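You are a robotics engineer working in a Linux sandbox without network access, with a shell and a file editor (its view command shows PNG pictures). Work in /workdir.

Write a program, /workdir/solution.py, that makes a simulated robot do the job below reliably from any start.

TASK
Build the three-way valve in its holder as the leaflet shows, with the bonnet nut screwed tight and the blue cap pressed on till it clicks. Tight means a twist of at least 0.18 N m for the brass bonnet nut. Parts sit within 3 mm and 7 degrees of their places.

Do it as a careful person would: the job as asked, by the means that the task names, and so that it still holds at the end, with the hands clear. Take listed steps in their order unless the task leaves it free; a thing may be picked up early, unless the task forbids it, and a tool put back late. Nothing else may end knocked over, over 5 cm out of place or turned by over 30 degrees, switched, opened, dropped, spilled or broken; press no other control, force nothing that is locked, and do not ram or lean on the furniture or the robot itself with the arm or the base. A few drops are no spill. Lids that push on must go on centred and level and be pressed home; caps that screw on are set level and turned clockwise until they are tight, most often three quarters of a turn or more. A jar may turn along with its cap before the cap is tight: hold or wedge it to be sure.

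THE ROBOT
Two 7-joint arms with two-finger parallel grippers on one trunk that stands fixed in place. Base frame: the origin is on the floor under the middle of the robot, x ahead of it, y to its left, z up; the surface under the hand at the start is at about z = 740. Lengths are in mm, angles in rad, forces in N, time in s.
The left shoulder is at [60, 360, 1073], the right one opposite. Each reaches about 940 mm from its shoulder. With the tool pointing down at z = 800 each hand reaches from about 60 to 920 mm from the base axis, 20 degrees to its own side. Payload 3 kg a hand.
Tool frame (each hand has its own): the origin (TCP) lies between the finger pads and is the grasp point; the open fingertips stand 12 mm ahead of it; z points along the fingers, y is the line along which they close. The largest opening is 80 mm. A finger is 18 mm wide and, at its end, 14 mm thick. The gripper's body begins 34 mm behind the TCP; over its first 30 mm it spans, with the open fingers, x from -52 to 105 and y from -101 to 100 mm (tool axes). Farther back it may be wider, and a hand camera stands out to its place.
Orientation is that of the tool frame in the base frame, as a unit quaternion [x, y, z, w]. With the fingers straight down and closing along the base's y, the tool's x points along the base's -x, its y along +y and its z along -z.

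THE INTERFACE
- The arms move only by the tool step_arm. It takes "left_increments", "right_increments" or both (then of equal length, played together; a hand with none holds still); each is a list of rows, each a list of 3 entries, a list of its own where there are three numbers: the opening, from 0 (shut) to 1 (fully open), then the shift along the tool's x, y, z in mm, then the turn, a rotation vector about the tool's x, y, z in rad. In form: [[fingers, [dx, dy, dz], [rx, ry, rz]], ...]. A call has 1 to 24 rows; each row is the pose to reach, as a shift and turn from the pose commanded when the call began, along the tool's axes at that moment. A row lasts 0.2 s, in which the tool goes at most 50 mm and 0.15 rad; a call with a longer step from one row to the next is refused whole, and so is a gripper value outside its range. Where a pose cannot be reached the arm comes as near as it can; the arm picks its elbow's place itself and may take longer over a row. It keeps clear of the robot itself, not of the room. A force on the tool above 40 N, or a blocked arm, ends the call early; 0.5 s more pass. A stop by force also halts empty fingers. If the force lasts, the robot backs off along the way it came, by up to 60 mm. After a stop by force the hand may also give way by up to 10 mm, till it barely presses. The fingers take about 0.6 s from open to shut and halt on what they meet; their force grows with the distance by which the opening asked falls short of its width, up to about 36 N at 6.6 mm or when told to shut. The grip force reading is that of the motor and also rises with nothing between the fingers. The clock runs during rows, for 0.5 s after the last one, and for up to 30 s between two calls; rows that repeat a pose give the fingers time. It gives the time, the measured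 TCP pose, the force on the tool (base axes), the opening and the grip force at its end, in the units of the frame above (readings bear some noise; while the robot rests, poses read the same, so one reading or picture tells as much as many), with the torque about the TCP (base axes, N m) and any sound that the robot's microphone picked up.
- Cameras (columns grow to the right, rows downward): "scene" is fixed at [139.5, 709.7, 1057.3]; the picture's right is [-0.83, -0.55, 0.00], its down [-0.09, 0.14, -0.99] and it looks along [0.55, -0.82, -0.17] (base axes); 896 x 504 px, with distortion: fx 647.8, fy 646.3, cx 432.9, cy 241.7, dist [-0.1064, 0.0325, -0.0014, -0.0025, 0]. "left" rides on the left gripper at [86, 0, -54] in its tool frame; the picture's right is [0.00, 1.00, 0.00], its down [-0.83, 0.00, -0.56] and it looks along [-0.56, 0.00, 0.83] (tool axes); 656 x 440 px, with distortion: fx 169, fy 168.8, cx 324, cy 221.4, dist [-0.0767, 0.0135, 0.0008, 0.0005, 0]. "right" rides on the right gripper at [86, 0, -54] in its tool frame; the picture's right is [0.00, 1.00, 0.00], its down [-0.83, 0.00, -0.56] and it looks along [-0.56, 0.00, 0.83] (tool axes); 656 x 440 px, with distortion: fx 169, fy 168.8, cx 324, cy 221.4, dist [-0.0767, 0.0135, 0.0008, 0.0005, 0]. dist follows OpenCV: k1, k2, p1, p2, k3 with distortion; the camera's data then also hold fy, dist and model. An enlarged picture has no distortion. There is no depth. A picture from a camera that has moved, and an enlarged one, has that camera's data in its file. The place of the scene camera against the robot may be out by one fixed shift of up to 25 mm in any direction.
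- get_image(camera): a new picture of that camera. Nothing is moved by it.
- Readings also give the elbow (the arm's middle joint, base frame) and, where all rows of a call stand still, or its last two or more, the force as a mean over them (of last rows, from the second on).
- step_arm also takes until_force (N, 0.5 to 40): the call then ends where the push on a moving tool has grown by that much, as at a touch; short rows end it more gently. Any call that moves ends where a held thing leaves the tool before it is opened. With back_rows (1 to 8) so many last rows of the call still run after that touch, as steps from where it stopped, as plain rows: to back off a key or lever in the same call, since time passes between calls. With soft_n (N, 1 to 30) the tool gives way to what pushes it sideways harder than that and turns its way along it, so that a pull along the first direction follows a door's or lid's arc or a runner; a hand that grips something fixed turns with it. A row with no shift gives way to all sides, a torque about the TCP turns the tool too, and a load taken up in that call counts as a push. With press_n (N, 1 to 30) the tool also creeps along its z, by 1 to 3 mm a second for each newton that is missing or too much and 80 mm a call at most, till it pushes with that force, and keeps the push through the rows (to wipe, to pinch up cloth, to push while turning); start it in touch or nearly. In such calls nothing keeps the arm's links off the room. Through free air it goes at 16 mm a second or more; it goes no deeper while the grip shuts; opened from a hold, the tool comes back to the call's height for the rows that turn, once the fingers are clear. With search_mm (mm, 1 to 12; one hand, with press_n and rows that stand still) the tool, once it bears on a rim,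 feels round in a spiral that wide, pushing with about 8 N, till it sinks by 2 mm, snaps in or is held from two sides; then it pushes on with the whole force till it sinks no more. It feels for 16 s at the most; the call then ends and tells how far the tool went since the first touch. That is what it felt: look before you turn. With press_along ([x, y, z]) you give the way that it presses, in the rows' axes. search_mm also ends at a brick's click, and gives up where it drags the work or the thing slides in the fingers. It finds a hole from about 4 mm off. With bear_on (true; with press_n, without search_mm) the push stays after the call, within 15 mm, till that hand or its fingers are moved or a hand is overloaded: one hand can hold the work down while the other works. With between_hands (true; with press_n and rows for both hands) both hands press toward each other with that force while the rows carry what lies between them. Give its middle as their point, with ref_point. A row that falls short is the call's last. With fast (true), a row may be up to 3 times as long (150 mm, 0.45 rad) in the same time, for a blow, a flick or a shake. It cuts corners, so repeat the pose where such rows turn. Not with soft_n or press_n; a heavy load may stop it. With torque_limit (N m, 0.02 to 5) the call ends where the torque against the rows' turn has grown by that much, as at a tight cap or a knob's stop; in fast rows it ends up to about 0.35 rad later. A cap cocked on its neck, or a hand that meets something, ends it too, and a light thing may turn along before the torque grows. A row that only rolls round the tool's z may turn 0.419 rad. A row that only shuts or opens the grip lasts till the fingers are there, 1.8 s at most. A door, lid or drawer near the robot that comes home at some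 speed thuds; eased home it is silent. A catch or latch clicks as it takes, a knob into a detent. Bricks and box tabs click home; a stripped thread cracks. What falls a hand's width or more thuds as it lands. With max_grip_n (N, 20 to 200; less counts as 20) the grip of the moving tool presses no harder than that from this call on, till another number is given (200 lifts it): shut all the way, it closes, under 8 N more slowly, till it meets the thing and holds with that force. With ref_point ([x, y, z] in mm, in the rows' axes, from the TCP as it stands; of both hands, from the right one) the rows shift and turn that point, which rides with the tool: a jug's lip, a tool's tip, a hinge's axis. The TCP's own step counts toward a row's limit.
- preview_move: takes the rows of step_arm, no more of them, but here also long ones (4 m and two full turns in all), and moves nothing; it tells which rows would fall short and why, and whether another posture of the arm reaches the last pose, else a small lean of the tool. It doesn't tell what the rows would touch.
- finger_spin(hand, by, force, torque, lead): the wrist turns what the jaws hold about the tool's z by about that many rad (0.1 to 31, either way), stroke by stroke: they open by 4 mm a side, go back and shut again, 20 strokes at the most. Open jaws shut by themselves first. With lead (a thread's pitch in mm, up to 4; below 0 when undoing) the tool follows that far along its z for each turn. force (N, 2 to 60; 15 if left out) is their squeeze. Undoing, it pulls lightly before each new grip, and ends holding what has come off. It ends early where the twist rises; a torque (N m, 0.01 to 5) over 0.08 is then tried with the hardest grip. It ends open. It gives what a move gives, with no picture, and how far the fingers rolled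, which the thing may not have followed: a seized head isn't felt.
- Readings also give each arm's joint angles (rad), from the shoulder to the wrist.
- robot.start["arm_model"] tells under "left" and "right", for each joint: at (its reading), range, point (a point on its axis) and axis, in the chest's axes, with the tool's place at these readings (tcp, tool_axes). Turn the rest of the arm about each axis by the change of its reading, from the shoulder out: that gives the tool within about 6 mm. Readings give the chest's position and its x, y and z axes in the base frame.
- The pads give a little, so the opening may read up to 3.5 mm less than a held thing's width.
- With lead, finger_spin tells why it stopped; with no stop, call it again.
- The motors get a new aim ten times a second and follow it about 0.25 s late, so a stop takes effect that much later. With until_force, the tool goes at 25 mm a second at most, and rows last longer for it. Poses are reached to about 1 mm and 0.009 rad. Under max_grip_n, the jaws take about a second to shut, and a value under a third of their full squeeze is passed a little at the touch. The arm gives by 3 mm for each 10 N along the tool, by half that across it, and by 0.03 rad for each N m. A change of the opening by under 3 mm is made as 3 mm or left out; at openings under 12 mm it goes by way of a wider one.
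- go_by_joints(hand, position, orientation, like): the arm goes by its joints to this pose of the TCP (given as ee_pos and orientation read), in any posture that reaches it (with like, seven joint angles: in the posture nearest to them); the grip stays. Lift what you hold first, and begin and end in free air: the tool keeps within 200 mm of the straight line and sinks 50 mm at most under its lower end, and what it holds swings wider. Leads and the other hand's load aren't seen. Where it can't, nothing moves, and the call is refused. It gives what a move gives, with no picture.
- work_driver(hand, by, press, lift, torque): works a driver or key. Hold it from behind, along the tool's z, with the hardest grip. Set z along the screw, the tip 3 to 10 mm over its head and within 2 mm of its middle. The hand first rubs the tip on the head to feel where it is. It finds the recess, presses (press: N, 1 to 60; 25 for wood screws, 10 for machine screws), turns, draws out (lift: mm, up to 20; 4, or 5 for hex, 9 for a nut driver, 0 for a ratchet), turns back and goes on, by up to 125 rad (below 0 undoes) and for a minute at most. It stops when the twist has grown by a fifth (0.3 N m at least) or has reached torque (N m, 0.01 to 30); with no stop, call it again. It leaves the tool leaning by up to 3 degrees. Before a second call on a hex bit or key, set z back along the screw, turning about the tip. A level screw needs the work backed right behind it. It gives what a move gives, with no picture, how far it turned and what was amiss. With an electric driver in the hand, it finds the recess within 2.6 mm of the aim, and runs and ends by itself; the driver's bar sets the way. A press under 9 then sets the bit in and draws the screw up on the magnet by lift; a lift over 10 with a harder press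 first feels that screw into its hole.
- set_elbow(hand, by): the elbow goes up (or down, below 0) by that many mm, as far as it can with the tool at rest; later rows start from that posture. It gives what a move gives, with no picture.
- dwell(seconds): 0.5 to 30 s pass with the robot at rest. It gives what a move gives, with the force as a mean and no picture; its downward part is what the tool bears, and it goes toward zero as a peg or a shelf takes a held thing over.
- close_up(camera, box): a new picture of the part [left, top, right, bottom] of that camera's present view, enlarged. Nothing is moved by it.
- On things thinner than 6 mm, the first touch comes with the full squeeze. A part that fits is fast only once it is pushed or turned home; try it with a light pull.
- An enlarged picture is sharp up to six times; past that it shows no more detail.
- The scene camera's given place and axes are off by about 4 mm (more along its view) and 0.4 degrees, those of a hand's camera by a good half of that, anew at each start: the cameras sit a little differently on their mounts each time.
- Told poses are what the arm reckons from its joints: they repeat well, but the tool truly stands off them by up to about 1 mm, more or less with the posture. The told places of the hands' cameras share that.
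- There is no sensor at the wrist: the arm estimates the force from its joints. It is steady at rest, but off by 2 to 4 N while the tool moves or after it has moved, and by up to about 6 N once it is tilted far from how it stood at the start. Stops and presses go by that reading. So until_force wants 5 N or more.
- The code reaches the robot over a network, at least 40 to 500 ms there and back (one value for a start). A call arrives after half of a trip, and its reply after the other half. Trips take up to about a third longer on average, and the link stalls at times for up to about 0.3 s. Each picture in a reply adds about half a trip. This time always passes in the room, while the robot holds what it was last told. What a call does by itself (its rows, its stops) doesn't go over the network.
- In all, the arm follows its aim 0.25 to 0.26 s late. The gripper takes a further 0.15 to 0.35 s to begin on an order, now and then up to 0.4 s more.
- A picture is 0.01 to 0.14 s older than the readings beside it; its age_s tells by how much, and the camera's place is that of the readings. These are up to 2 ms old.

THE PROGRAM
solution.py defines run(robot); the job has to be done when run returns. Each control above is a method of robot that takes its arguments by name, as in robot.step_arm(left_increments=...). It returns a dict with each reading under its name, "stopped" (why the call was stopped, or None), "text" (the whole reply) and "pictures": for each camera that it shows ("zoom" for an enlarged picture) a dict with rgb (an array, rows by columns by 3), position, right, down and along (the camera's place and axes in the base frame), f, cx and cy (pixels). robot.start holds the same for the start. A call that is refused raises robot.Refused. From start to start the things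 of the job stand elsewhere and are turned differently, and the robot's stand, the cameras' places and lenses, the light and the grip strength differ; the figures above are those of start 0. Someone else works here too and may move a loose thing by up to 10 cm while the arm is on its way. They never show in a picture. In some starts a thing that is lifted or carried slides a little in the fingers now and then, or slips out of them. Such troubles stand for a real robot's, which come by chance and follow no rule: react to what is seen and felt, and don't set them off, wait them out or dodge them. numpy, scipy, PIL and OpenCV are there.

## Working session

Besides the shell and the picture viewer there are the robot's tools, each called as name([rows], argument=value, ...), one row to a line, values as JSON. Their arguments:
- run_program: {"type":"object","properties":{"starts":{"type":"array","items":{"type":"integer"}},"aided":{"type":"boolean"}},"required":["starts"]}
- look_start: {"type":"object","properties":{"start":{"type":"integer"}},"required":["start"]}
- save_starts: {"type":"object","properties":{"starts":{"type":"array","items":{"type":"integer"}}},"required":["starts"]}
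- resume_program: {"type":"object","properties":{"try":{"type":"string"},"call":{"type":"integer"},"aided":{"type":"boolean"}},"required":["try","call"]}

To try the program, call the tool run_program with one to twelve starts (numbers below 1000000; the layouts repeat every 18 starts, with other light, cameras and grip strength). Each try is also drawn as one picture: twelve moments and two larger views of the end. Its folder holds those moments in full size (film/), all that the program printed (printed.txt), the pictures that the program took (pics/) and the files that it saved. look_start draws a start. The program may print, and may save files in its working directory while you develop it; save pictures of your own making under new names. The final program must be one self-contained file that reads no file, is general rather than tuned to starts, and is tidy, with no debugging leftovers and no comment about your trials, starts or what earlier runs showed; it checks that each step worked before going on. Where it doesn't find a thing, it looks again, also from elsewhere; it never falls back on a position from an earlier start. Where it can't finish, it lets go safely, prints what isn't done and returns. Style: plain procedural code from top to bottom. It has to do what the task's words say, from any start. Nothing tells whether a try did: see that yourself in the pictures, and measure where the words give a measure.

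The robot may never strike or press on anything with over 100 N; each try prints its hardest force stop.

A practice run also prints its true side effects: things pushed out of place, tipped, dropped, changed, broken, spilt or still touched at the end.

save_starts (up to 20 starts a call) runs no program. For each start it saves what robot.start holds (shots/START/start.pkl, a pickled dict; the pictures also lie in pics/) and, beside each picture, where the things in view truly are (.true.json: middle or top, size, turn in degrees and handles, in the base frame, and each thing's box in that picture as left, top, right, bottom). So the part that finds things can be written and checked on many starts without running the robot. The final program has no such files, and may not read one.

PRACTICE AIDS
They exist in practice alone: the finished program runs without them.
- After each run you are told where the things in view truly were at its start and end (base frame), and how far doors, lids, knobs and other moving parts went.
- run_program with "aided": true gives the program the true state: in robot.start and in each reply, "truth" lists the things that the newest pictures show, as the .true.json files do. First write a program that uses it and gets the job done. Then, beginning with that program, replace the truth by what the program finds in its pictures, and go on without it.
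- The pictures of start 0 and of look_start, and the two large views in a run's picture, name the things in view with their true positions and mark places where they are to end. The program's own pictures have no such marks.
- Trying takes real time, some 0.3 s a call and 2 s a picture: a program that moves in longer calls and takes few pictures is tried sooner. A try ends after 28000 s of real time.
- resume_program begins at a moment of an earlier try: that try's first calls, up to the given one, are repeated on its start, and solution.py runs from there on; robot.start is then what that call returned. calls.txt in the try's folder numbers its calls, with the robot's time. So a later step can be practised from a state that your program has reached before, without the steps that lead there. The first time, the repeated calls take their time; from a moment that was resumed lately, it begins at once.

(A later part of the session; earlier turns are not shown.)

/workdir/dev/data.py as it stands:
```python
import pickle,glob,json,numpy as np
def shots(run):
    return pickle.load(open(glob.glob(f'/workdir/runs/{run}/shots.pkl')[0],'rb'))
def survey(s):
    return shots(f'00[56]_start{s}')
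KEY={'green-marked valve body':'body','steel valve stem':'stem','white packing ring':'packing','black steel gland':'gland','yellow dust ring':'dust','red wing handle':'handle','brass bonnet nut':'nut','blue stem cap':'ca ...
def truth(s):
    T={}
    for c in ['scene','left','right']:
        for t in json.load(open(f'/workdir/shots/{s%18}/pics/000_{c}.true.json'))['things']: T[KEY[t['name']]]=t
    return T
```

```bash
cd /workdir; cat runs/037_start1/printed.txt | cut -c1-220 | grep -v J5 | tail -40; cat src/60_look.py
```

```text
t665 cap left direct tilt 0 yaw -0 table [641.2 310.  740.2] yaw 0.0 lean 0.0 0.49
Mishap: the cap can't be seen or got at where it was thought to be.
  posture right (480, -210, 1000) [0.091, -0.211, 0.246, 2.496, 0.063, 0.855, 0.29]
       -> [0.321, -0.206, 0.024, 2.498, 0.0, 0.853, 0.342]
  posture right (380, -410, 1000) [0.058, -0.639, -0.237, 2.857, -0.173, 0.915, -0.03]
       -> [-0.068, -0.627, -0.096, 2.857, -0.068, 0.908, -0.108]
  rests [(0.93, 0), (0.7, 180), (0.62, 93)]
t710 cap left direct tilt 0 yaw -10 table [605.2 273.9 740.1] yaw 0.0 lean 0.0 0.93
  valve [700.2  19.5 738.9] yaw -90.0 lean 0.0 0.66
  built stem [ 0.5 -0.8 47.7] yaw -0.2 lean 0.6 0.5
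  held cap [ 0.5  0.  13.2] same [-0.  -0.  13.2] 0.76 slid [-0.5 -0.  13.6] [-0. -0.  0.] 0.76
NOTE drop cap over the stem [-0.7  1.3 33.1]
Mishap: INJECTED drop.
  valve [699.9  19.7 739.2] yaw -90.0 lean 0.0 0.62
  on valve cap [-1.6 -1.1  2.9] yaw 0.0 lean 0.1 [0.31, 0.32]
round cap [-82.  -80.4   0.8] yaw 90.0 lean 0.0 0.21
  posture left (380, 430, 1000) [-0.026, -0.621, -0.202, 2.847, -0.147, 0.913, -0.099]
       -> [-0.288, -0.611, 0.077, 2.845, 0.059, 0.908, -0.258]
survey cap None 0.19
  valve [699.   22.  740.1] yaw -90.1 lean 0.0 0.67
  on valve cap [-1.6 -1.3  3. ] yaw -0.0 lean 0.1 [0.36, 0.36]
round cap [-79.2 -76.5  -0.1] yaw 90.1 lean 0.0 0.2
  posture left (690, 150, 1030) [0.089, 0.4, 0.272, 1.648, -0.119, 1.112, 0.391]
       -> [0.347, 0.387, -0.03, 1.646, 0.012, 1.107, 0.311]
  posture left (380, 430, 1000) [0.094, -0.641, -0.332, 2.843, -0.243, 0.927, -0.024]
       -> [-0.29, -0.613, 0.077, 2.847, 0.061, 0.906, -0.262]
  posture right (420, -150, 1000) [0.251, -0.305, 0.274, 2.59, 0.112, 0.85, 0.436]
       -> [0.442, -0.298, 0.087, 2.592, 0.037, 0.846, 0.497]
survey cap None 0.28
  valve [699.2  22.  739.9] yaw -90.1 lean 0.0 0.66
  on valve cap [-1.7 -1.3  3. ] yaw -0.0 lean 0.2 [0.37, 0.37]
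round cap [-74.8 -78.    0.1] yaw 90.1 lean 0.0 0.21
  posture left (680, 280, 1030) [-0.11, 0.271, 0.262, 1.831, -0.082, 1.047, 0.185]
       -> [0.204, 0.271, -0.084, 1.819, 0.03, 1.058, 0.11]
  posture left (380, 430, 1000) [0.035, -0.632, -0.267, 2.845, -0.197, 0.918, -0.061]
       -> [-0.288, -0.613, 0.077, 2.847, 0.058, 0.904, -0.258]
survey cap None 0.23
Mishap: the cap isn't found.
Not done: the cap could not be put in. Still to go in: cap.
=                                                                                                                                                                                                                           
# ---------------------------------------------------------------- measuring

def survey(rig, offset):
    """Looks over the whole table with both hands and notes where the things on it are."""
    views = []
    for hand in sorted(HANDS, key=lambda hand: -np.linalg.norm(rig["aim"][hand][:3, 3] - PARKING[hand])):
        take_turn(rig, hand)
        for x, z in ((750, 1030), (480, 1000)):
            go_high(rig, hand, (x - abs(offset), (210 + offset) * SIDE[hand], z))
            views += [picture(rig, hand, box) for box in SURVEY_BOXES]
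    rig["bare"] |= bare_table(views)
    rig["furniture"] = furniture_heights(rig["bare"])
    rig["table"] = open_table(rig["bare"], rig["furniture"])
    for name in ["stand"] + loose_parts(rig):
        note(rig, name, None)
    sort_out(rig, views)


def sort_out(rig, views):
    """Notes the things that these views show and that aren't known yet, the clear matches first."""
    fits = {}
    for least in (GOOD_MATCH, FAIR_MATCH):
        for name in [name for name in LOOKS if name not in rig["poses"]]:
            free = (obstacles(rig) == rig["furniture"]) & (rig["mistaken"].get(name, 0) < 2)
            fits[name] = fits[name] if name in fits else search(views, name, free & rig["table"])
            note(rig, name, next((pose for pose, quality in fits[name]
                                  if quality > least and free[cells_under(middle(name, pose))]), None))
            if DEBUG: rig.setdefault('q', {})[name] = next((q for p, q in fits[name] if p is rig['poses'].get(name)), max([0] + [q for p, q in fits[name]]))
            if DEBUG and (least < .6 or name in rig['poses'] and lean_of(rig['poses'][name]) > .3): print('survey', name, brief(rig['poses'][name]) if name in rig['poses'] else None, round(rig['q'][name], 2))


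def two_views(rig, hand, hover, point, radius):
    """Views of a point from beside a pose and from that pose, where the hand stays."""
    heading = turn([0, 0, tool_yaw(hover)])
    asides = [shifted(hover, heading @ [x, y, 10]) for x, y in ((75, 0), (40, 60), (40, -60), (0, 70), (0, -70))]
    if rig["held"][hand]:
        asides.sort(key=lambda pose: np.linalg.norm((pose - rig["aim"][hand])[:3, 3]))
    aside = free_pose(rig, hand, asides + [shifted(hover, heading @ shift) for shift in ([-70, 0, 0], [0, 0, 70])])
    views = []
    for pose in [hover] if aside is None else [aside, hover]:
        travel(rig, hand, pose)
        views.append(look_at(rig, hand, point, radius))
    return views


def views_round(rig):
    """Views of the holder from over its four corners."""
    holder, views = rig["poses"]["holder"], []
    hand = "left" if holder[1, 3] > 0 else "right"
    take_turn(rig, hand)
    rig["opening"][hand] = 80.0
    if DEBUG: rig['tag'] = ('round',)
    for x, y in ((-60, -45), (60, -45), (60, 45), (-60, 45)):
        eye = carry(holder, [x, y, 215])
        inward = heading_of(holder[:3, 3] - eye)
        poses = [tool_pose(eye, inward + angle) @ pose_of(-np.array(CAMERA_PLACE)) for angle in (0, 0.6, -0.6, 1.1, -1.1)]
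        stand = free_pose(rig, hand, poses)
        if stand is not None:
            travel(rig, hand, stand)
            views.append(look_at(rig, hand, carry(holder, [0, 0, 25]), 95))
    return views


def cover(views, rig, but):
    """Tells the views what may hide things in them."""
    for name, pose in rig["poses"].items():
        if name not in but and any(np.linalg.norm((pose - rig["poses"][seen])[:2, 3]) < 120 for seen in but):
            for view in views:
                view["covers"].append(placed(MODELS[name], pose))


def screen_valve(views, rig):
    """Has the views pass over the holder and what is in it: its plate counts as table and the rest as unseen."""
    names = ["holder"] + rig["built"]
    pieces = [carry(rig["poses"][name], points) for name in names for points in PIECES[name]]
    for view in views:
        base, rest = (cv2.dilate(silhouette(view, some), np.ones((5, 5))) for some in (pieces[:1], pieces[1:]))
        tones(view)[base * coloured(view, PLATE_COLOUR) > 0] = 0
        tones(view)[rest > 0] = np.nan
        view["covers"] += [placed(MODELS[name], rig["poses"][name]) for name in names]


def search_round(rig, views, name):
    """Notes where a part lies on the holder's plate or close beside it, if it does."""
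    screen_valve(views, rig)
    heights = obstacles(rig) + 99 * (rig["mistaken"].get(name, 0) > 1)
    near = cells_near(rig["poses"]["holder"][:3, 3], 125)
    fits = [fit for level in (0, PLATE) for fit in search(views, name, near & (abs(heights - level) < 4), level)]
    pose, quality = max(fits, key=lambda fit: fit[1] + 0.03 * fit[0][2, 2], default=(None, 0))
    if DEBUG: print('round', name, pose is not None and brief(np.linalg.inv(rig['poses']['holder']) @ pose), round(quality, 2))
    note(rig, name, pose if quality > FAIR_MATCH else None)


def examine(views, name, pose):
    """The pose of a part that was last seen at about this one, and the quality of the match."""
    ground = TABLE + PLATE * (ground_of(name, pose) > TABLE + PLATE / 2)
    point, radius, fits = np.append(middle(name, pose)[:2], ground), LOOKS[name][1], []
    for tumble in sorted(UPRIGHT + TUMBLES[name], key=lambda tumble: abs(np.radians(tumble[1]) - lean_of(pose))):
        poses = rest_poses(name, tumble, point)
        groups = [poses[k:k + 9] for k in range(0, 36, 9)] if name == "body" else [poses]
        fits += [match_resting(views, name, group, 5 + radius / 2, 0.6 + radius / 40) for group in groups]
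        if name in KEYED and max(quality for _, quality in fits) > 0.77:
            break
    if DEBUG: print('  rests', sorted([(round(float(q), 2), round(np.degrees(lean_of(p)))) for p, q in fits])[::-1][:4])
    return max(fits, key=lambda fit: fit[1] + 0.015 * fit[0][2, 2])


def bore_signs(view, pose):
    """For each side of the stem's plug that faces a view: how much less it mirrors the table where a bore would be."""
    eye = carry(np.linalg.inv(pose), view["pose"][:3, 3])
    found = {}
    for side in range(4):
        if abs(wrap(np.arctan2(eye[1], eye[0]) - side * np.pi / 2)) < np.radians(56):
            levels = []
            for heights in ((6.5, 7.8, 9.2, 10.5), (15, 16, 17, 18)):
                points = [[9.6 * np.cos(a), 9.6 * np.sin(a), z] for z in heights
                          for a in side * np.pi / 2 + np.array([-0.25, -0.12, 0, 0.12, 0.25])]
                levels.append(sample(tones(view), project(view, carry(pose, points)))[:, 0].mean())
            found[side] = float(levels[1] - levels[0])
    return found


def turn_stem_right(rig, hand):
    """Walks round the standing stem till its one blank side is known, and notes the pose accordingly."""
    pose, signs = rig["poses"]["stem"], {}
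    yaws = yaw_of(pose) + np.pi / 4 + np.arange(4) * np.pi / 2
    first = np.abs(wrap(yaws - bearing(hand, pose_of(pose[:3, 3])))).argmin()
    for yaw in yaws[(first + np.array([0, 2, 1, 3])) % 4]:
        stands = [tool_pose(carry(upright(*pose[:3, 3], yaw), [-back, 0, z]), yaw) for z in (105, 150) for back in (45, 15, -15)]
        stand = free_pose(rig, hand, stands)
        if stand is not None:
            travel(rig, hand, stand)
            view = look_at(rig, hand, carry(pose, [0, 0, 30]), 40)
            seen, _ = refine([view], MODELS["stem"], pose, [1, 1, 0.1, 0, 0, 0], 1.5)
            for side, sign in bore_signs(view, seen).items():
                signs.setdefault(side, []).append(sign)
        means = {side: np.mean(values) for side, values in signs.items()}
        if DEBUG: print('  bores', {k: np.round(v, 2).tolist() for k, v in signs.items()})
        blank = [side for side in range(4) if means.get(side, 0) < 0.1]
        if len(blank) == 1:
            break
    else:
        if len(means) < 4:
            raise Trouble("the stem's bores can't be seen")
        blank = [min(means, key=means.get)]
    note(rig, "stem", pose @ upright(0, 0, 0, (blank[0] - 1) * np.pi / 2))


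def measure_held(rig, hand, name, held):
    """A part's pose in the hand, which it may have slid from."""
    view = look_at(rig, hand, middle(name, rig["aim"][hand] @ held), 1.2 * max(LOOKS[name][1], HEIGHTS[name] / 2) + 12)
    view = dict(view, pose=rig["mount"][hand], covers=[finger_model(view["width"])])
    spin = 0.1 * bool(LOOKS[name][0])
    same, same_share = refine([view], MODELS[name], held, [1, 1, 0.15, 0.004, 0.004, spin], 1.5)
    tipped = [pose_of(axes=turn([0, angle, 0])) @ held for angle in np.radians(np.arange(-24, 25, 4))]
    start = best_match([view], MODELS[name], tipped, grid(0.7, 9, 0, 9), 0.5)
    slid, slid_share = refine([view], MODELS[name], start, [3, 0.5, 3, 0.01, 0.1, spin], 1.5)
    if DEBUG: print('  held', name, held[:3, 3].round(1), 'same', same[:3, 3].round(1), round(same_share, 2), 'slid', slid[:3, 3].round(1), np.degrees(Rotation.from_matrix(slid[:3, :3] @ held[:3, :3].T).as_rotvec()).round(1), round(slid_share, 2))
    return (slid, slid_share) if slid_share > same_share + 0.1 else (same, same_share)


def built_model(rig):
    """The holder and all that is in it, in the holder's frame."""
    back = np.linalg.inv(rig["poses"]["holder"])
    return sum((placed(MODELS[name], back @ rig["poses"][name]) for name in rig["built"]), MODELS["holder"])


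def measure_valve(rig, views):
    """Notes where these views have the holder and what is in it."""
    old = rig["poses"]["holder"]
    model = built_model(rig)
    start = best_match(views, model, [old], grid(0.8, 4, 4), 0.8)
    new, share = refine(views, model, start, [9, 9, 0.5, 0.001, 0.001, 0.03], 1.8, upright(*start[:2, 3], TABLE, yaw_of(old)))
    if DEBUG: print('  valve', brief(new), round(share, 2))
    if share < 0.3:
        raise Trouble("the holder isn't seen as it should be")
    for name in ["holder"] + rig["built"]:
        note(rig, name, new @ np.linalg.inv(old) @ rig["poses"][name])


def measure_built(rig, views, name):
    """Notes where a part that is in the holder stands within its play."""
    views = [dict(view, covers=list(view["covers"])) for view in views]
    cover(views, rig, [name])
    lean = 0.008 * (name == "stem")
    pose, share = refine(views, MODELS[name], rig["poses"][name], [0.5, 0.5, 0.2, lean, lean, 0.06], 1.5)
    if DEBUG: print('  built', name, brief(np.linalg.inv(rig['poses']['holder']) @ pose), round(share, 2))
    if share > 0.25:
        note(rig, name, pose)


def seat_of(rig, name):
    """Where a part belongs."""
    holder = rig["poses"]["holder"]
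    x, y, _ = carry(rig["poses"][(["holder"] + rig["built"][:2])[-1]], [0, 0, 55])
    return upright(x, y, holder[2, 3] + SEATS[name], yaw_of(holder))


def find_on_valve(rig, views, name, expected):
    """Where on the valve's axis a part is, or None. Less proof is asked where it is expected."""
    seat = seat_of(rig, name)
    note(rig, name, seat)
    views = [dict(view, covers=list(view["covers"])) for view in views]
    cover(views, rig, [name])
    note(rig, name, None)
    proof = {"packing": 0.65, "gland": 0.6, "cap": 0.6}.get(name, 0.5)
    turns = np.radians(np.arange(-30, 31, 10) if name in ("nut", "handle") else [0])
    fits = []
    for rise in np.arange(0, 126 - SEATS[name] if name not in ("body", "stem") else 36, 6.0):
        poses = [seat @ upright(0, 0, rise, angle) for angle in turns]
        start = best_match(views, MODELS[name], poses, grid(0.7, 1.5, 1.5, 3), 0.6)
        fits.append(refine(views, MODELS[name], start, [0.6, 0.6, 2, 0.02, 0.02, 0.1 * bool(LOOKS[name][0])], 1.5))
        if fits[0][1] > proof + 0.05:
            break
    pose, share = max(fits, key=lambda fit: fit[1])
    if DEBUG: print('  on valve', name, brief(np.linalg.inv(seat) @ pose), [round(f[1], 2) for f in fits])
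    return pose if share > proof - 0.15 * expected else None
```

```bash
cd /workdir; cat dev/v.py | head -40; cat src/10_const.py; cat src/25_models.py; tail -30 runs/037_start1/calls.txt | cut -c1-150
```

```text
# usage: v.py run cols scale filter...   (filter: substring of tag, or ids)
from base import *
def load(run):
    return pickle.load(open(sorted(glob.glob(f'/workdir/runs/{run}*/log.pkl'))[0],'rb'))
def toview(l):
    return dict(l,image=cv2.GaussianBlur(l['rgb'].astype(np.float32),(0,0),0.7),fields={},covers=[placed(finger_model(l['width']),l['tool'])])
if __name__=='__main__':
    L=load(sys.argv[1])['views'];k=float(sys.argv[3]);ims=[]
    for i,l in enumerate(L):
        t=' '.join(map(str,l['tag'] or ()))
        if any(f==str(i) or (not f.isdigit() and f in t) for f in sys.argv[4:]):
            im=cv2.resize(np.clip(255*(l['rgb']/255)**.75,0,255).astype(np.uint8),None,fx=k,fy=k,interpolation=cv2.INTER_AREA)
            cv2.putText(im,f'{i} {t} t{l["t"]:.0f}',(4,14),0,.5,(255,255,0),1);ims.append(im)
    show(ims,int(sys.argv[2]))
"""Builds the three-way valve in its holder.

The hand cameras are calibrated on the fingers, and all things are located by fitting solid models to the
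edges in the pictures. Each part is measured on the table, in the hand and in its place.
Lengths are in mm, angles in rad, forces in N; poses are 4 x 4 matrices.
"""
import cv2
import numpy as np
from scipy import ndimage
from scipy.spatial.transform import Rotation

TABLE, PLATE = 740.0, 11.7
EDGE_CONTRAST = 0.03
GOOD_MATCH, FAIR_MATCH = 0.67, 0.52
PORTS = (0, -np.pi / 2, np.pi)
ORDER = ("body", "stem", "packing", "gland", "nut", "dust", "handle", "cap")
KEYED = ("body", "stem", "handle")

# The map of the table: its cells' size and middles.
CELL = 2.0
MAP_X, MAP_Y = np.meshgrid(np.arange(200, 1100, CELL), np.arange(-650, 650, CELL), indexing="ij")
MAP_CELLS = np.dstack([MAP_X, MAP_Y, np.full(MAP_X.shape, TABLE)])

TABLE_COLOUR = [(-0.11, 0.11), (-0.08, 0.08), (-1.2, 0.7)]
PLATE_COLOUR = [(-0.3, 0.11), (-0.24, 0.08), (-0.35, 0.27)]

# For each thing, the largest first: its turn of symmetry, its radius, the height of its most telling face, and the
# ranges of its colour against that of the table (log green/red, log green/blue, log brightness).
LOOKS = {
    "holder": (2 * np.pi, 60, 15, [(-0.4, -0.1), (-0.3, 0.0), (-3, 3)]),
    "stand": (np.pi / 2, 28, 14, [(-0.35, -0.17), (-0.16, 0.02), (0.05, 3)]),
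    "body": (2 * np.pi, 26, 20, [(-0.7, -0.15), (0.12, 0.65), (-3, 3)]),
    "stem": (np.pi / 2, 9, 22, [(-0.35, -0.12), (-0.2, 0.02), (-0.3, 3)]),
    "nut": (np.pi / 3, 18, 18, [(-0.6, -0.18), (-0.15, 0.65), (-3, 3)]),
    "handle": (np.pi, 14, 9, [(-3, -0.65), (-0.3, 0.25), (-3, 3)]),
    "gland": (0, 13, 10, [(-0.32, -0.12), (-0.3, -0.08), (-3, 0.05)]),
    "dust": (0, 12, 7, [(-0.7, -0.25), (0.6, 3), (-3, 3)]),
    "packing": (0, 10, 7, [(-0.35, -0.17), (-0.16, 0.02), (-0.1, 3)]),
    "cap": (0, 9, 9, [(-0.15, 1), (-3, -0.4), (-3, 3)]),
}
MIRRORING = {"stem": 0.7}

HANDS = ("left", "right")
SIDE = {"left": 1, "right": -1}
PARKING = {"left": (380, 430, 1000), "right": (380, -410, 1000)}
DOWN = np.diag([-1.0, 1.0, -1.0])
UPPER_ARM, FOREARM, REACH = 326.6, 392.8, 710.0
TILTS = np.radians([0, 8, 14, 20, 25, 30, 34, -14, -24, -32, -40, -49])
RESTING_TILTS = np.radians(np.arange(-52, 51, 2))

# The hand camera: its place and pitch in the tool frame, and the lens of its full picture.
CAMERA_PLACE, CAMERA_PITCH = (85.3, 0, -55), np.radians(34.25)
LENS_F, LENS_CENTRE, LENS_BEND, PICTURE = 169.0, np.array([324, 221.4]), (-0.0767, 0.0135), np.array([656, 440])
SURVEY_BOXES = ([130, 0, 330, 135], [318, 0, 518, 135], [130, 130, 330, 265], [318, 130, 518, 265])

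# Edges of a fingertip in the tool frame, with y counted outward from the pad's face.
FINGER_LINES = np.array([[[7.24, 1.5, 10.37], [7.39, 8.0, 10.42]], [[8.68, 9.43, -5.2], [8.56, 9.48, 9.01]],
                         [[8.63, 14.37, -4.51], [8.55, 14.34, 8.02]], [[-8.62, 0.79, -5.91], [-8.67, 7.29, -6.06]],
                         [[8.0, 8.04, -6.22], [-8.0, 8.03, -6.25]]])

# For each part: the height over its foot that the pads' ends grip, and the good grips, each as the turn of the
# hand against the part (in degrees) and the width there. Those as wide as the first serve for putting it in.
GRIPS = {
    "body": (35.0, [(angle, 28.0) for angle in range(30, 360, 60)]),
    "stem": (60.7, [(angle, 7.0) for angle in range(0, 360, 90)]),
    "packing": (7.0, [(angle, 19.2) for angle in range(0, 360, 10)]),
    "gland": (8.5, [(angle, 26.0) for angle in range(0, 360, 10)]),
    "nut": (13.0, [(angle, 34.0 if angle % 60 else 38.5) for angle in range(30, 361, 30)]),
    "dust": (5.2, [(angle, 24.0) for angle in range(0, 360, 10)]),
    "handle": (5.2, [(end + angle, 22.0) for end in (0, 180) for angle in range(-33, 34, 11)] + [(90, 56.0), (270, 56.0)]),
    "cap": (5.2, [(angle, 18.0) for angle in range(0, 360, 10)]),
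}

# For each part that has fallen over: the bars that can be gripped across, each as a point, its axis and its width.
BARS = {
    "body": [((0, 0, 43), 2, 28), ((0, -30, 12), 1, 23.6), ((30, 0, 12), 0, 23.6), ((-30, 0, 12), 0, 23.6)],
    "stem": [((0, 0, 42), 2, 10), ((0, 0, 12), 2, 19.2)],
    "packing": [((0, 0, 4), 2, 19.2)],
    "gland": [((0, 0, 8), 2, 26)],
    "nut": [((0, 0, 11), 2, 39)],
    "dust": [((0, 0, 4), 2, 24)],
    "handle": [((0, 0, 10), 2, 55)],
    "cap": [((0, 0, 5), 2, 18)],
}
SKEWS = np.radians([0, 20, -20, 40, -40])

# The ways in which a part can rest other than upright: its turn about its axis and how far it is tipped, in degrees.
UPRIGHT = [(0, 0)]
TUMBLES = {
    "body": [(-90, 90), (45, 122), (135, 122), (90, 133), (0, 133), (180, 133), (0, 180)],
    "stem": [(0, 90), (45, 90)],
    "packing": [(0, 90)],
    "gland": [(0, 180), (0, 90)],
    "nut": [(0, 180), (0, 90)],
    "dust": [(0, 90)],
    "handle": [(0, 180), (90, 154), (75, 90), (90, 90), (105, 90)],
    "cap": [(0, 180), (0, 90)],
}

# The height of each part's foot over the holder's when it is in its place, and the part's own height.
SEATS = {"body": 30.8, "stem": 47.6, "packing": 71.3, "gland": 79, "nut": 72.8, "dust": 95, "handle": 103, "cap": 115.6}
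HEIGHTS = {"holder": 30, "stand": 14, "body": 51, "stem": 76, "packing": 8, "gland": 12, "nut": 22, "dust": 8,
           "handle": 16, "cap": 12}
MIDDLES = {"body": (0, -6, 19)}
NUT_TWIST = 0.4
HANDLE_PLAY = np.radians(6)
# ---------------------------------------------------------------- the things

def port_axis(azimuth, height):
    return upright(0, 0, height, azimuth) @ pose_of(axes=turn([0, np.pi / 2, 0]))


def ring(radius, bottom, top):
    return [solid([(radius, bottom + 0.3), (radius, top - 0.5), (radius - 0.5, top)]),
            solid([(5.3, 0), (5.3, top - 0.8), (6.1, top)], hole=True)]


def holder_model():
    model = [block((-70, 70), (-52, 52), (0, PLATE)), block((-46, 46), (-42, 26), (PLATE, 30))]
    for side in (-1, 1):
        for x, y in (((12.4, 32), (-32, -12.4)), ((14.1, 34), (12.4, 24))):
            model.append(block(sorted(side * np.array(x)), y, (30, 44.5), 2.4))
    return model


def body_model():
    model = [solid([(13.8, 0.5), (13.8, 28)]), solid([(0, 28), (0, 35.2), (-0.8, 36)], polygon([13.75] * 6)),
             solid([(12.5, 36), (12.5, 39.2)]), solid([(14, 39.2), (14, 48.6), (12.2, 50.5)]),
             solid([(9.9, 20), (9.9, 49.8), (10.6, 50.5)], hole=True)]
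    for azimuth in PORTS:
        axis = port_axis(azimuth, 12)
        model += [solid([(10.6, 8), (10.6, 24.4)], pose=axis), solid([(11.8, 24.4), (11.8, 36), (9.9, 38)], pose=axis),
                  solid([(7.6, 25), (7.6, 38)], pose=axis, hole=True)]
    return model


def stem_model():
    return [solid([(9.6, 0.5), (9.6, 23), (9, 23.6)]), solid([(5, 23.6), (5, 53.6), (4.2, 54.5)]),
            solid([(0, 54.5), (0, 65.4), (-0.9, 66.3)], polygon([3.5] * 4)),
            solid([(2.3, 66.3), (2.3, 72), (2.8, 73), (2.8, 74.5), (1.7, 76)])]


def handle_model():
    wing = [plate([(9, 0.3), (26.5, 0.3), (28.2, 12.5), (26.2, 15.7), (19, 15.7), (9, 8.4)], 5.4)]
    hub = [solid([(11, 0.3), (11, 11.4), (10.4, 12)]), solid([(0, 0), (0, 12)], polygon([3.8] * 4), hole=True)]
    return hub + wing + placed(wing, upright(0, 0, 0, np.pi))


MODELS = {
    "holder": holder_model(),
    "stand": [block((-26, 26), (-26, 26), (0, 14)), solid([(10.3, 2), (10.3, 14)], hole=True)],
    "body": body_model(),
    "stem": stem_model(),
    "packing": ring(9.6, 0, 8),
    "gland": ring(13, 4, 12) + [solid([(9.5, 0), (9.5, 4.3)])],
    "nut": [solid([(0, 0), (0, 20.3), (-1.7, 22)], polygon([17] * 6)),
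            solid([(14.4, 0), (14.4, 18)], hole=True), solid([(5.6, 17), (5.6, 22)], hole=True)],
    "dust": ring(12, 0, 8),
    "handle": handle_model(),
    "cap": [solid([(9, 0), (9, 9.7), (7.5, 12)]), solid([(3.7, 0), (2.9, 0.9), (2.9, 9)], hole=True)],
}
PIECES = {name: [carry(part["pose"], solid_edges(part, np.array([0, 0, 999]), 1.5)[0]) for part in model]
          for name, model in MODELS.items()}
OUTLINES = {name: np.vstack(pieces) for name, pieces in PIECES.items()}


def middle(name, pose):
    return carry(pose, MIDDLES.get(name, [0, 0, HEIGHTS[name] / 2]))


def top_of(name, pose):
    return carry(pose, OUTLINES[name])[:, 2].max()


def ground_of(name, pose):
    return max(carry(pose, OUTLINES[name])[:, 2].min(), TABLE)


def rest_poses(name, tumble, point):
    """The poses of a thing that rests in one way with its middle over a point, at all turns that differ."""
    spin, tip = np.radians(tumble)
    pose = pose_of(axes=turn([0, tip, 0]) @ turn([0, 0, spin]))
    pose[:3, 3] = -middle(name, pose) * [1, 1, 0] - [0, 0, carry(pose, OUTLINES[name])[:, 2].min() if tip else 0]
    period = LOOKS[name][0] if tumble[1] % 180 == 0 else 2 * np.pi
    return [upright(*point, yaw) @ pose for yaw in np.arange(0, max(period - 1e-3, 1e-3), np.radians(10))]
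388 901.3 s close_up
389 907.1 s step_arm
390 910.1 s step_arm
391 910.4 s close_up
392 913.8 s step_arm
393 914.1 s close_up
394 920.9 s step_arm
395 922.5 s go_by_joints
396 922.8 s close_up
397 923.2 s close_up
398 923.7 s close_up
399 924.1 s close_up
400 927.9 s step_arm
401 928.2 s close_up
402 928.7 s close_up
403 929.1 s close_up
404 929.6 s close_up
405 932.6 s step_arm
406 934.2 s go_by_joints
407 938.4 s step_arm
408 938.7 s close_up
409 939.2 s close_up
410 939.7 s close_up
411 940.1 s close_up
412 943.9 s step_arm
413 944.2 s close_up
414 944.6 s close_up
415 945.1 s close_up
416 945.5 s close_up
417 950.4 s step_arm
```

View /workdir/runs/037_start1/film.png

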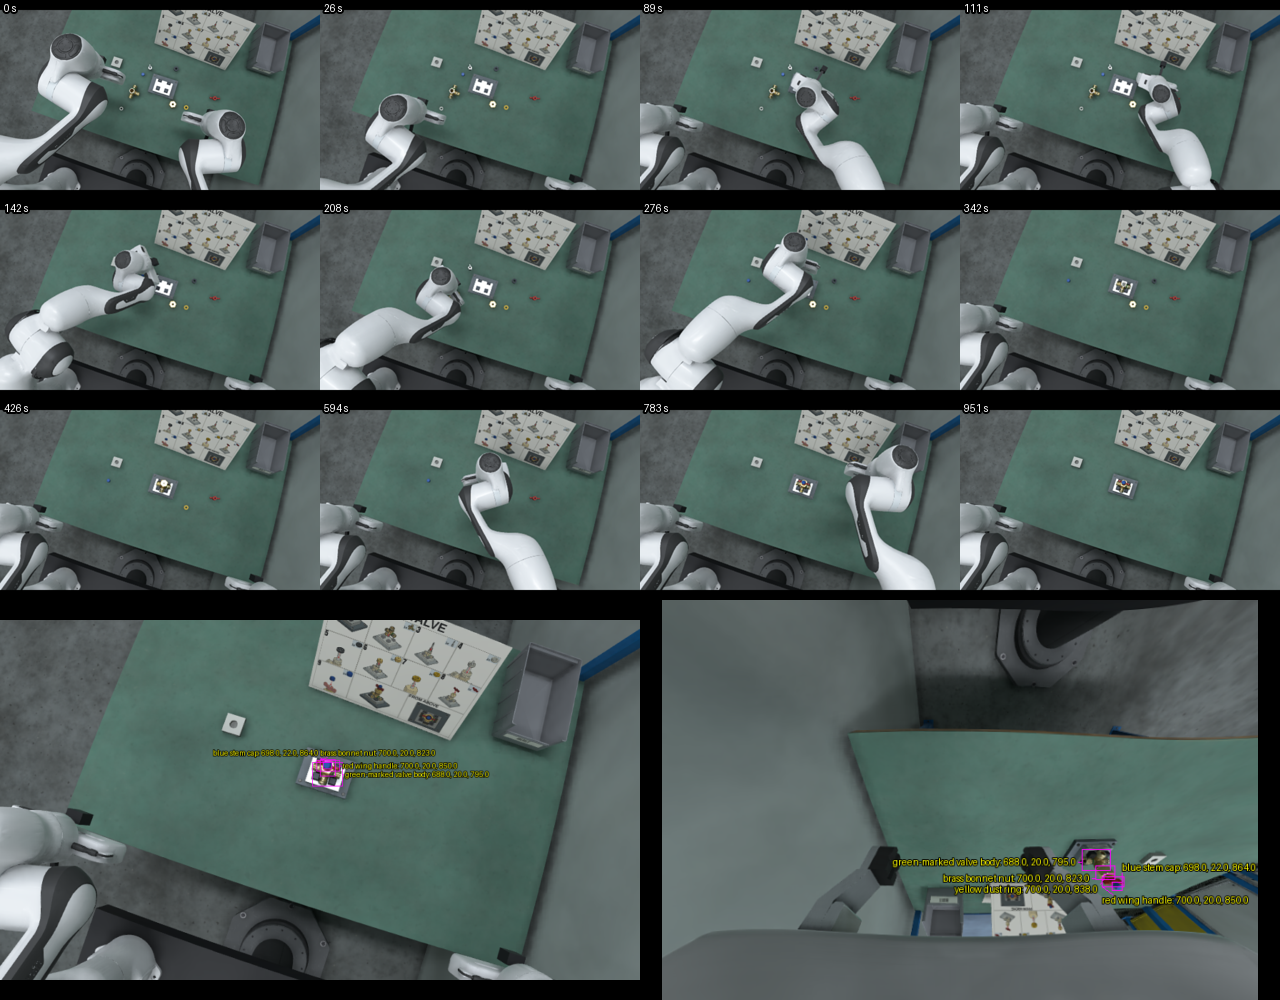

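```bash
cd /workdir/dev; export OMP_NUM_THREADS=1 OPENBLAS_NUM_THREADS=1; python3 v.py 037_start1 3 0.6 "cap after"
```

```text
(no output)
```

View /tmp/a.png

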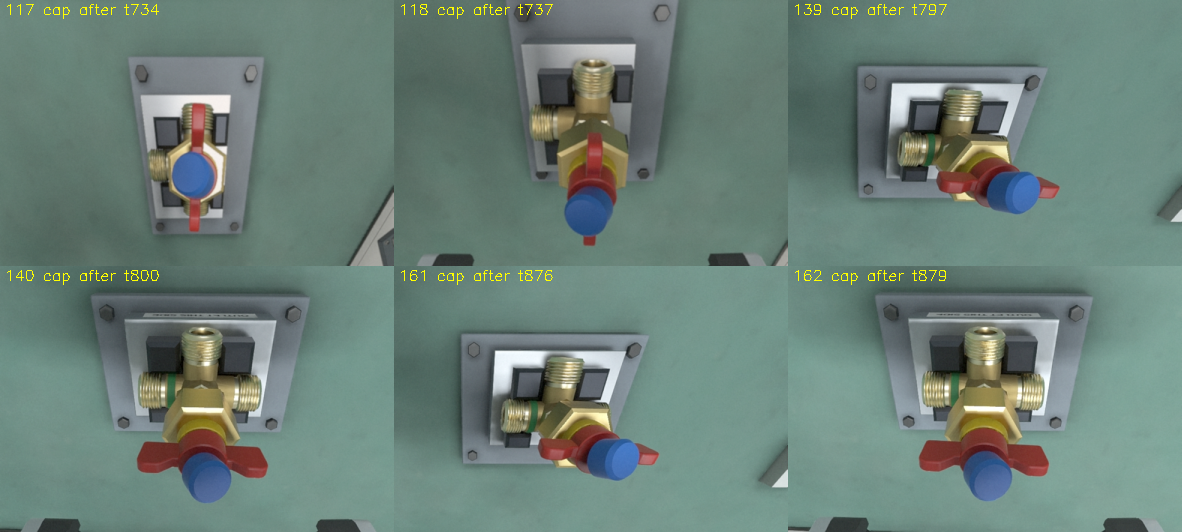

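```bash
cd /workdir; cat src/20_fit.py; cat dev/base.py; cat dev/debug.py
```

```text
# ---------------------------------------------------------------- poses

def unit(v):
    return v / np.linalg.norm(v, axis=-1, keepdims=True)


def turn(vector):
    return Rotation.from_rotvec(np.asarray(vector, float)).as_matrix()


def pose_of(position=(0, 0, 0), axes=None):
    pose = np.eye(4)
    pose[:3, 3] = position
    if axes is not None:
        pose[:3, :3] = axes
    return pose


def upright(x, y, z, yaw=0.0):
    return pose_of((x, y, z), turn([0, 0, yaw]))


def shifted(pose, shift):
    """The pose moved along the axes of the frame that it is given in."""
    return pose_of(shift) @ pose


def carry(pose, points):
    return np.asarray(points, float) @ pose[:3, :3].T + pose[:3, 3]


def wrap(angle, period=2 * np.pi):
    return (angle + period / 2) % period - period / 2


def yaw_of(pose):
    return np.arctan2(pose[1, 0] - pose[0, 1], pose[0, 0] + pose[1, 1])


def heading_of(vector):
    return np.arctan2(vector[1], vector[0])


def angle_between(one, other):
    return Rotation.from_matrix(one[:3, :3] @ other[:3, :3].T).magnitude()


def lean_of(pose):
    return np.arccos(np.clip(pose[2, 2], -1, 1))


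# ---------------------------------------------------------------- solid models

def solid(profile, sides=None, pose=None, hole=False):
    """Round about z, with (radius, z) as its profile; or a prism whose sides stand out by the profile."""
    return {"profile": np.array(profile, float), "sides": sides, "hole": hole,
            "pose": np.eye(4) if pose is None else pose}


def polygon(distances, phase=0.0):
    angles = phase + 2 * np.pi * np.arange(len(distances)) / len(distances)
    return np.stack([np.cos(angles), np.sin(angles)], 1), np.array(distances, float)


def block(x, y, z, chamfer=0.0):
    """A box over the given ranges, with its top edges chamfered."""
    profile = [(0, z[0]), (0, z[1] - chamfer)] + ([(-chamfer, z[1])] if chamfer else [])
    return solid(profile, polygon([x[1], y[1], -x[0], -y[0]]))


def plate(corners, thickness):
    """A flat piece across y, with these (x, z) corners counterclockwise."""
    corners = np.array(corners, float)
    normals = unit(np.roll(corners, -1, 0) - corners) @ [[0, -1], [1, 0]]
    return solid([(0, -thickness / 2), (0, thickness / 2)], (normals, (normals * corners).sum(1)),
                 pose_of(axes=turn([np.pi / 2, 0, 0])))


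def placed(model, pose):
    return [dict(part, pose=pose @ part["pose"]) for part in model]


def inside(model, points, slack=0.15):
    flat = points.reshape(-1, 3).T.astype(np.float32)
    filled, hollow = np.zeros((2, flat.shape[1]), bool)
    for part in model:
        back = np.linalg.inv(part["pose"]).astype(np.float32)
        radii, heights = part["profile"].T
        give = -slack if part["hole"] else slack
        z = back[2, :3] @ flat + back[2, 3]
        level = np.flatnonzero((z > heights[0] + give) & (z < heights[-1] - give))
        across = back[:2, :3] @ flat[:, level] + back[:2, 3:]
        if part["sides"] is None:
            out = np.sqrt((across * across).sum(0))
        else:
            out = (part["sides"][0] @ across - part["sides"][1][:, None]).max(0, initial=-99)
        (hollow if part["hole"] else filled)[level[out < np.interp(z[level], heights, radii) - give]] = True
    return (filled & ~hollow).reshape(points.shape[:-1])


def solid_edges(part, eye, spacing):
    """Points and directions along the rims, corners and contours of one solid, in its own frame."""
    lines, points, tangents = [], [], []
    profile = part["profile"]
    if part["sides"] is None:
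        for radius, z in profile:
            angles = np.linspace(0, 2 * np.pi, max(8, int(2 * np.pi * radius / spacing)), endpoint=False)
            points.append(np.stack([radius * np.cos(angles), radius * np.sin(angles), 0 * angles + z], 1))
            tangents.append(np.stack([-np.sin(angles), np.cos(angles), 0 * angles], 1))
        for (r0, z0), (r1, z1) in zip(profile[:-1], profile[1:]):
            if z1 - z0 < 0.5 or part["hole"]:
                continue
            cosine = (r0 + (r1 - r0) / (z1 - z0) * (eye[2] - z0)) / max(np.hypot(eye[0], eye[1]), 1e-6)
            if abs(cosine) < 1:
                for angle in np.arctan2(eye[1], eye[0]) + np.array([-1, 1]) * np.arccos(cosine):
                    c, s = np.cos(angle), np.sin(angle)
                    lines.append(([r0 * c, r0 * s, z0], [r1 * c, r1 * s, z1]))
    else:
        normals, distances = part["sides"]
        pairs = np.stack([normals, np.roll(normals, -1, 0)], 1)
        loops = []
        for grown, z in profile:
            offsets = np.stack([distances, np.roll(distances, -1)], 1) + grown
            corners = np.linalg.solve(pairs, offsets[..., None])[..., 0]
            loops.append(np.column_stack([corners, np.full(len(corners), z)]))
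            lines += zip(loops[-1], np.roll(loops[-1], -1, 0))
        for lower, upper in zip(loops[:-1], loops[1:]):
            lines += zip(lower, upper)
    line_points, line_tangents = along_lines(lines, spacing)
    return np.vstack(points + [line_points]), np.vstack(tangents + [line_tangents])


def along_lines(lines, spacing):
    points, tangents = [np.zeros((0, 3))], [np.zeros((0, 3))]
    for start, end in np.array(lines, float):
        count = int(np.linalg.norm(end - start) / spacing)
        if count:
            points.append(start + np.outer((np.arange(count) + 0.5) / count, end - start))
            tangents.append(np.tile(unit(end - start), (count, 1)))
    return np.vstack(points), np.vstack(tangents)


def hidden(model, points, eye):
    steps = np.cumsum(np.linspace(0.3, 2.7, 60))
    return inside(model, points[:, None] + steps[:, None] * unit(eye - points)[:, None]).any(1)


def visible_edges(model, pose, view, spacing):
    """The edges of a model that a view shows, in the model's frame."""
    back = np.linalg.inv(pose)
    eye = carry(back, view["pose"][:3, 3])
    points, tangents = [], []
    for part in model:
        p, t = solid_edges(part, carry(np.linalg.inv(part["pose"]), eye), spacing)
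        points.append(carry(part["pose"], p))
        tangents.append(t @ part["pose"][:3, :3].T)
    points, tangents = np.vstack(points), np.vstack(tangents)
    shown = in_picture(view, project(view, carry(pose, points)), 3)
    points, tangents = points[shown], tangents[shown]
    shown = ~hidden(model, points, eye)
    for cover in view["covers"]:
        shown &= ~hidden(placed(cover, back), points, eye)
    return points[shown], tangents[shown]


# ---------------------------------------------------------------- pictures

def lens_of(view):
    """The matrix that takes a point to its pixel times its depth, and its depth."""
    (cx, cy), f = view["centre"], view["f"]
    return pose_of(axes=[[f, 0, cx], [0, f, cy], [0, 0, 1]]) @ np.linalg.inv(view["pose"])


def project(view, points):
    local = carry(np.linalg.inv(view["pose"]), points)
    return view["f"] * local[..., :2] / np.maximum(local[..., 2:], 1.0) + view["centre"]


def in_picture(view, pixels, margin=0):
    return ((pixels > margin) & (pixels < np.array(view["image"].shape[1::-1]) - 1 - margin)).all(-1)


def sample(image, pixels):
    flat = pixels.reshape(-1, 2).astype(np.float32)
    grid = np.pad(flat, ((0, -len(flat) % 1024 + 1024), (0, 0))).reshape(-1, 1024, 2)
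    values = cv2.remap(image, grid, None, cv2.INTER_LINEAR, borderMode=cv2.BORDER_REPLICATE)
    return values.reshape((-1,) + image.shape[2:])[:len(flat)].reshape(pixels.shape[:-1] + image.shape[2:])


def projected_edges(view, pose, points, tangents):
    """Pixels and picture normals of model edges."""
    pixels = project(view, carry(pose, points))
    along = unit(project(view, carry(pose, points + 0.05 * tangents)) - pixels + 1e-9)
    return pixels, np.stack([-along[..., 1], along[..., 0]], -1)


def nearest_edges(view, pixels, normals, reach):
    """How far along each normal the picture has an edge, and a weight that is 0 where it has none."""
    offsets = np.arange(-reach - 1.5, reach + 1.6, 0.5)
    along = np.stack([normals[:, 1], -normals[:, 0]], 1)
    line = pixels[:, None] + offsets[:, None] * normals[:, None]
    colours = sum(sample(view["image"], line + k * along[:, None]) for k in (-1.5, 0, 1.5)) / 3
    change = np.linalg.norm(colours[:, 4:] - colours[:, :-4], axis=-1)
    level = colours[:, 2:-2].mean(-1)
    before, here, after = change[:, :-2], change[:, 1:-1], change[:, 2:]
    offsets = offsets[3:-3]
    contrast = here / (level[:, 1:-1] + 40)
    peak = (here >= before) & (here > after) & (contrast > EDGE_CONTRAST)
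    strength = np.minimum(contrast / (4 * EDGE_CONTRAST), 1)
    best = (peak * np.sqrt(contrast) * np.exp(-(offsets / reach) ** 2)).argmax(1)
    pick = (np.arange(len(pixels)), best)
    fine = 0.25 * (before[pick] - after[pick]) / np.minimum(before[pick] - 2 * here[pick] + after[pick], -1e-6)
    return offsets[best] + fine * peak[pick], strength[pick] * peak[pick]


def fit_edges(views, edges, pose, spread, reaches, prior=None):
    """Moves a pose till the edges lie on those of the pictures.

    edges(view, pose) gives the model's points and directions; spread holds how far the shifts and turns
    (along the frame's axes) may leave the prior. Returns the pose and the share of edges that were found.
    """
    prior = pose if prior is None else prior
    stiffness = 1 / np.maximum(spread, 1e-6) ** 2
    for number, reach in enumerate(reaches):
        if number % 3 == 0:
            shapes = [edges(view, pose) for view in views]
        slopes, gaps, weights = [np.zeros((0, 6))], [np.zeros(0)], [np.zeros(0)]
        for view, (points, tangents) in zip(views, shapes):
            if not len(points):
                continue
            pixels, normals = projected_edges(view, pose, points, tangents)
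            gap, weight = nearest_edges(view, pixels, normals, reach)
            spots = carry(pose, points)
            slope = np.stack([((project(view, spots + 0.01 * axis) - pixels) * normals).sum(1) / 0.01
                              for axis in np.eye(3)], 1)
            slopes.append(np.hstack([slope, np.cross(spots - pose[:3, 3], slope)]))
            gaps.append(gap)
            weights.append(weight)
        slope, gap, weight = np.vstack(slopes), np.concatenate(gaps), np.concatenate(weights)
        if len(gap) < 10:
            return pose, 0.0
        off = np.r_[pose[:3, 3] - prior[:3, 3], Rotation.from_matrix(pose[:3, :3] @ prior[:3, :3].T).as_rotvec()]
        step = np.zeros(6)
        for width in (0.6 * reach, 0.4 * reach, 0.25 * reach):
            trust = 0.1 * weight / (1 + ((gap - slope @ step) / max(width, 0.5)) ** 2) ** 2
            step = np.linalg.solve(slope.T @ (trust[:, None] * slope) + np.diag(stiffness),
                                   slope.T @ (trust * gap) - stiffness * off)
        pose = pose_of(pose[:3, 3] + step[:3], turn(step[3:]) @ pose[:3, :3])
    return pose, float(np.mean((weight > 0) & (np.abs(gap - slope @ step) < 1.0)))


def edge_field(view, blur):
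    """The direction of the picture's edges as a doubled angle, spread over so many pixels."""
    image, blur = view["image"], max(1, round(blur))
    gx, gy = (cv2.Sobel(image, cv2.CV_32F, dx, 1 - dx) / 4 for dx in (1, 0))
    xx, yy, xy, level = (cv2.transform(part, np.ones((1, 3))) for part in (gx * gx, gy * gy, gx * gy, image / 3))
    strength = xx + yy + (3 * EDGE_CONTRAST * (level + 40)) ** 2
    gain = float(np.hypot(blur, 1.5) / 1.5)
    return [cv2.GaussianBlur(part / strength, (0, 0), blur) * gain for part in (xx - yy, 2 * xy)]


def scan_edges(views, edges, poses, shifts, tolerance):
    """How well the edges match the pictures, from 0 to about 1, for each of the poses at each of the shifts."""
    totals, counts = np.zeros((len(poses), len(shifts))), np.zeros((len(poses), 1))
    for view in views:
        fields = edge_field(view, tolerance * pixels_per_mm(view, poses[0][:3, 3]))
        lens = lens_of(view)
        for number, pose in enumerate(poses):
            points, tangents = edges(view, pose)
            if len(points) < 8:
                continue
            nx, ny = np.float32(projected_edges(view, pose, points, tangents)[1].T)
            u, v, depth = np.float32(carry(lens @ pose, points).T[:, None]) + np.float32(lens[:3, :3] @ shifts.T)[..., None]
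            cosine, sine = (cv2.remap(field, u / depth, v / depth, cv2.INTER_LINEAR) for field in fields)
            totals[number] += np.minimum(cosine * (nx * nx - ny * ny) + sine * (2 * nx * ny), 1).sum(1)
            counts[number] += len(points)
    return totals / np.maximum(counts, 1)


def pixels_per_mm(view, point):
    return view["f"] / max(carry(np.linalg.inv(view["pose"]), point)[2], 30.0)


def grid(step, x, y, z=0.0):
    ranges = [step * np.arange(-int(r / step), int(r / step) + 1) for r in (x, y, z)]
    return np.stack(np.meshgrid(*ranges), -1).reshape(-1, 3)
import sys;sys.path.insert(0,'/workdir/dev')
from data import *
DEBUG=False
for f in sorted(glob.glob('/workdir/src/[1-8]*.py')): exec(compile(open(f).read(),f,'exec'))
np.set_printoptions(precision=3,suppress=True,linewidth=170)
_a=np.radians(34.25)
MOUNT=pose_of([85.3,0,-55],np.array([[0,1,0],[-np.cos(_a),0,-np.sin(_a)],[-np.sin(_a),0,np.cos(_a)]]).T)
def told(z):
    C=np.stack([z['right'],z['down'],z['along']],1)
    return pose_of(z['position'],Rotation.from_matrix(C).as_matrix())
def mkview(z,pose,covers=()):
    return dict(pose=pose,f=z['f'],centre=np.array([z['cx'],z['cy']]),image=cv2.GaussianBlur(z['rgb'].astype(np.float32),(0,0),0.7),covers=list(covers),rgb=z["rgb"],fields={})
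def overlay(view,pts,k=1,gain=1.0,im=None,col=(255,0,255)):
    if im is None:
        im=np.clip(255*(view['image']/255)**(1/gain),0,255).astype(np.uint8)
        im=cv2.resize(im,None,fx=k,fy=k,interpolation=cv2.INTER_CUBIC)
    for u,v in project(view,pts):
        if abs(u)<5000 and abs(v)<5000: cv2.circle(im,(int(round(((u+.5)*k-.5)*16)),int(round(((v+.5)*k-.5)*16))),10,col,-1,cv2.LINE_AA,4)
    return im
def show(ims,cols=3,out='/tmp/a.png'):
    h=max(i.shape[0] for i in ims);w=max(i.shape[1] for i in ims)
    M=np.zeros((h*((len(ims)+cols-1)//cols),w*cols,3),np.uint8)
    for k,i in enumerate(ims): M[k//cols*h:k//cols*h+i.shape[0],k%cols*w:k%cols*w+i.shape[1]]=i
    cv2.imwrite(out,M[...,::-1])
def views_of(S,C,f):
    return [dict(mkview(z,told(z)@C[h]),hand=h,tag=t,r=r) for h,z,r,t in S if f(h,t)]
def ray(v,uv):
    d=v['pose'][:3,:3]@np.r_[(np.array(uv)-v['centre'])/v['f'],1];return v['pose'][:3,3],unit(d)
def onz(v,uv,z):
    o,d=ray(v,uv);return o+d*(z-o[2])/d[2]
def true_pose(n,t):
    c=t['centre'];P=upright(c[0],c[1],740,np.radians(t['yaw']))
    return P@upright(0,12,0) if n=='body' else P
import pickle, time
DEBUG = True
LOG = []
np.set_printoptions(precision=2, suppress=True, linewidth=200)
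def extra(r):
    return [l[:90] for l in r['text'].split('\n') if not l.startswith(('left_', 'right_', 'chest', 'stops so far', 't:', 'left joints', 'right joints'))]
def log_move(rig, hand, options):
    r = rig["reading"]
    if abs(r[hand + '_joint angles'][4]) > 1.0 or abs(r[hand + '_joint angles'][2]) > 0.8: print('  J5', hand, r[hand + '_joint angles'], r[hand + '_ee_pos'])
    if 'left the tool' in r['text'] or rig['held'][hand] and r[hand + '_width'] < 2: print('  SLIP', rig['held'][hand], 'after %.1f s' % (r['t'] - rig['lifted'][0]), 'moved', (np.array(r[hand + '_ee_pos']) - rig['lifted'][1]).round()) if 0 else print('  SLIP', rig['held'][hand] and rig['held'][hand][0], 'after %.1f s' % (r['t'] - rig['lifted'][0]), 'moved', (np.array(r[hand + '_ee_pos']) - rig['lifted'][1]).round())
    if extra(r) or 'press_n' in options:
        print('  t%.0f' % r['t'], hand[0], options or '', r[hand + '_ee_pos'], 'F', r[hand + '_ft_force'], 'w', r[hand + '_width'], [l.replace('the force on the tool changed by as much as was asked', 'touch').split(';')[0] for l in extra(r)])
def log_view(rig, hand, view, shot):
    view['id'] = len(LOG)
    LOG.append(dict(hand=hand, rgb=shot['rgb'], f=view['f'], centre=view['centre'], pose=view['pose'], tool=view['tool'], width=view['width'], t=rig['reading']['t'], tag=rig.get('tag'), poses=dict(rig['poses'])))
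def dump(rig):
    pickle.dump(dict(views=LOG, rig={k: v for k, v in rig.items() if k in ('mount', 'poses', 'aim', 'opening', 'built', 'furniture', 'table')}), open('log.pkl', 'wb'))
def brief(P):
    return '%s yaw %.1f lean %.1f' % (P[:3, 3].round(1), np.degrees(yaw_of(P)), np.degrees(lean_of(P)))
RIG = []
plain_run = run
def run(robot):
    try:
        plain_run(robot)
    finally:
        dump(RIG[0])
        print('=' + ' ' * 2600 + '=')
```

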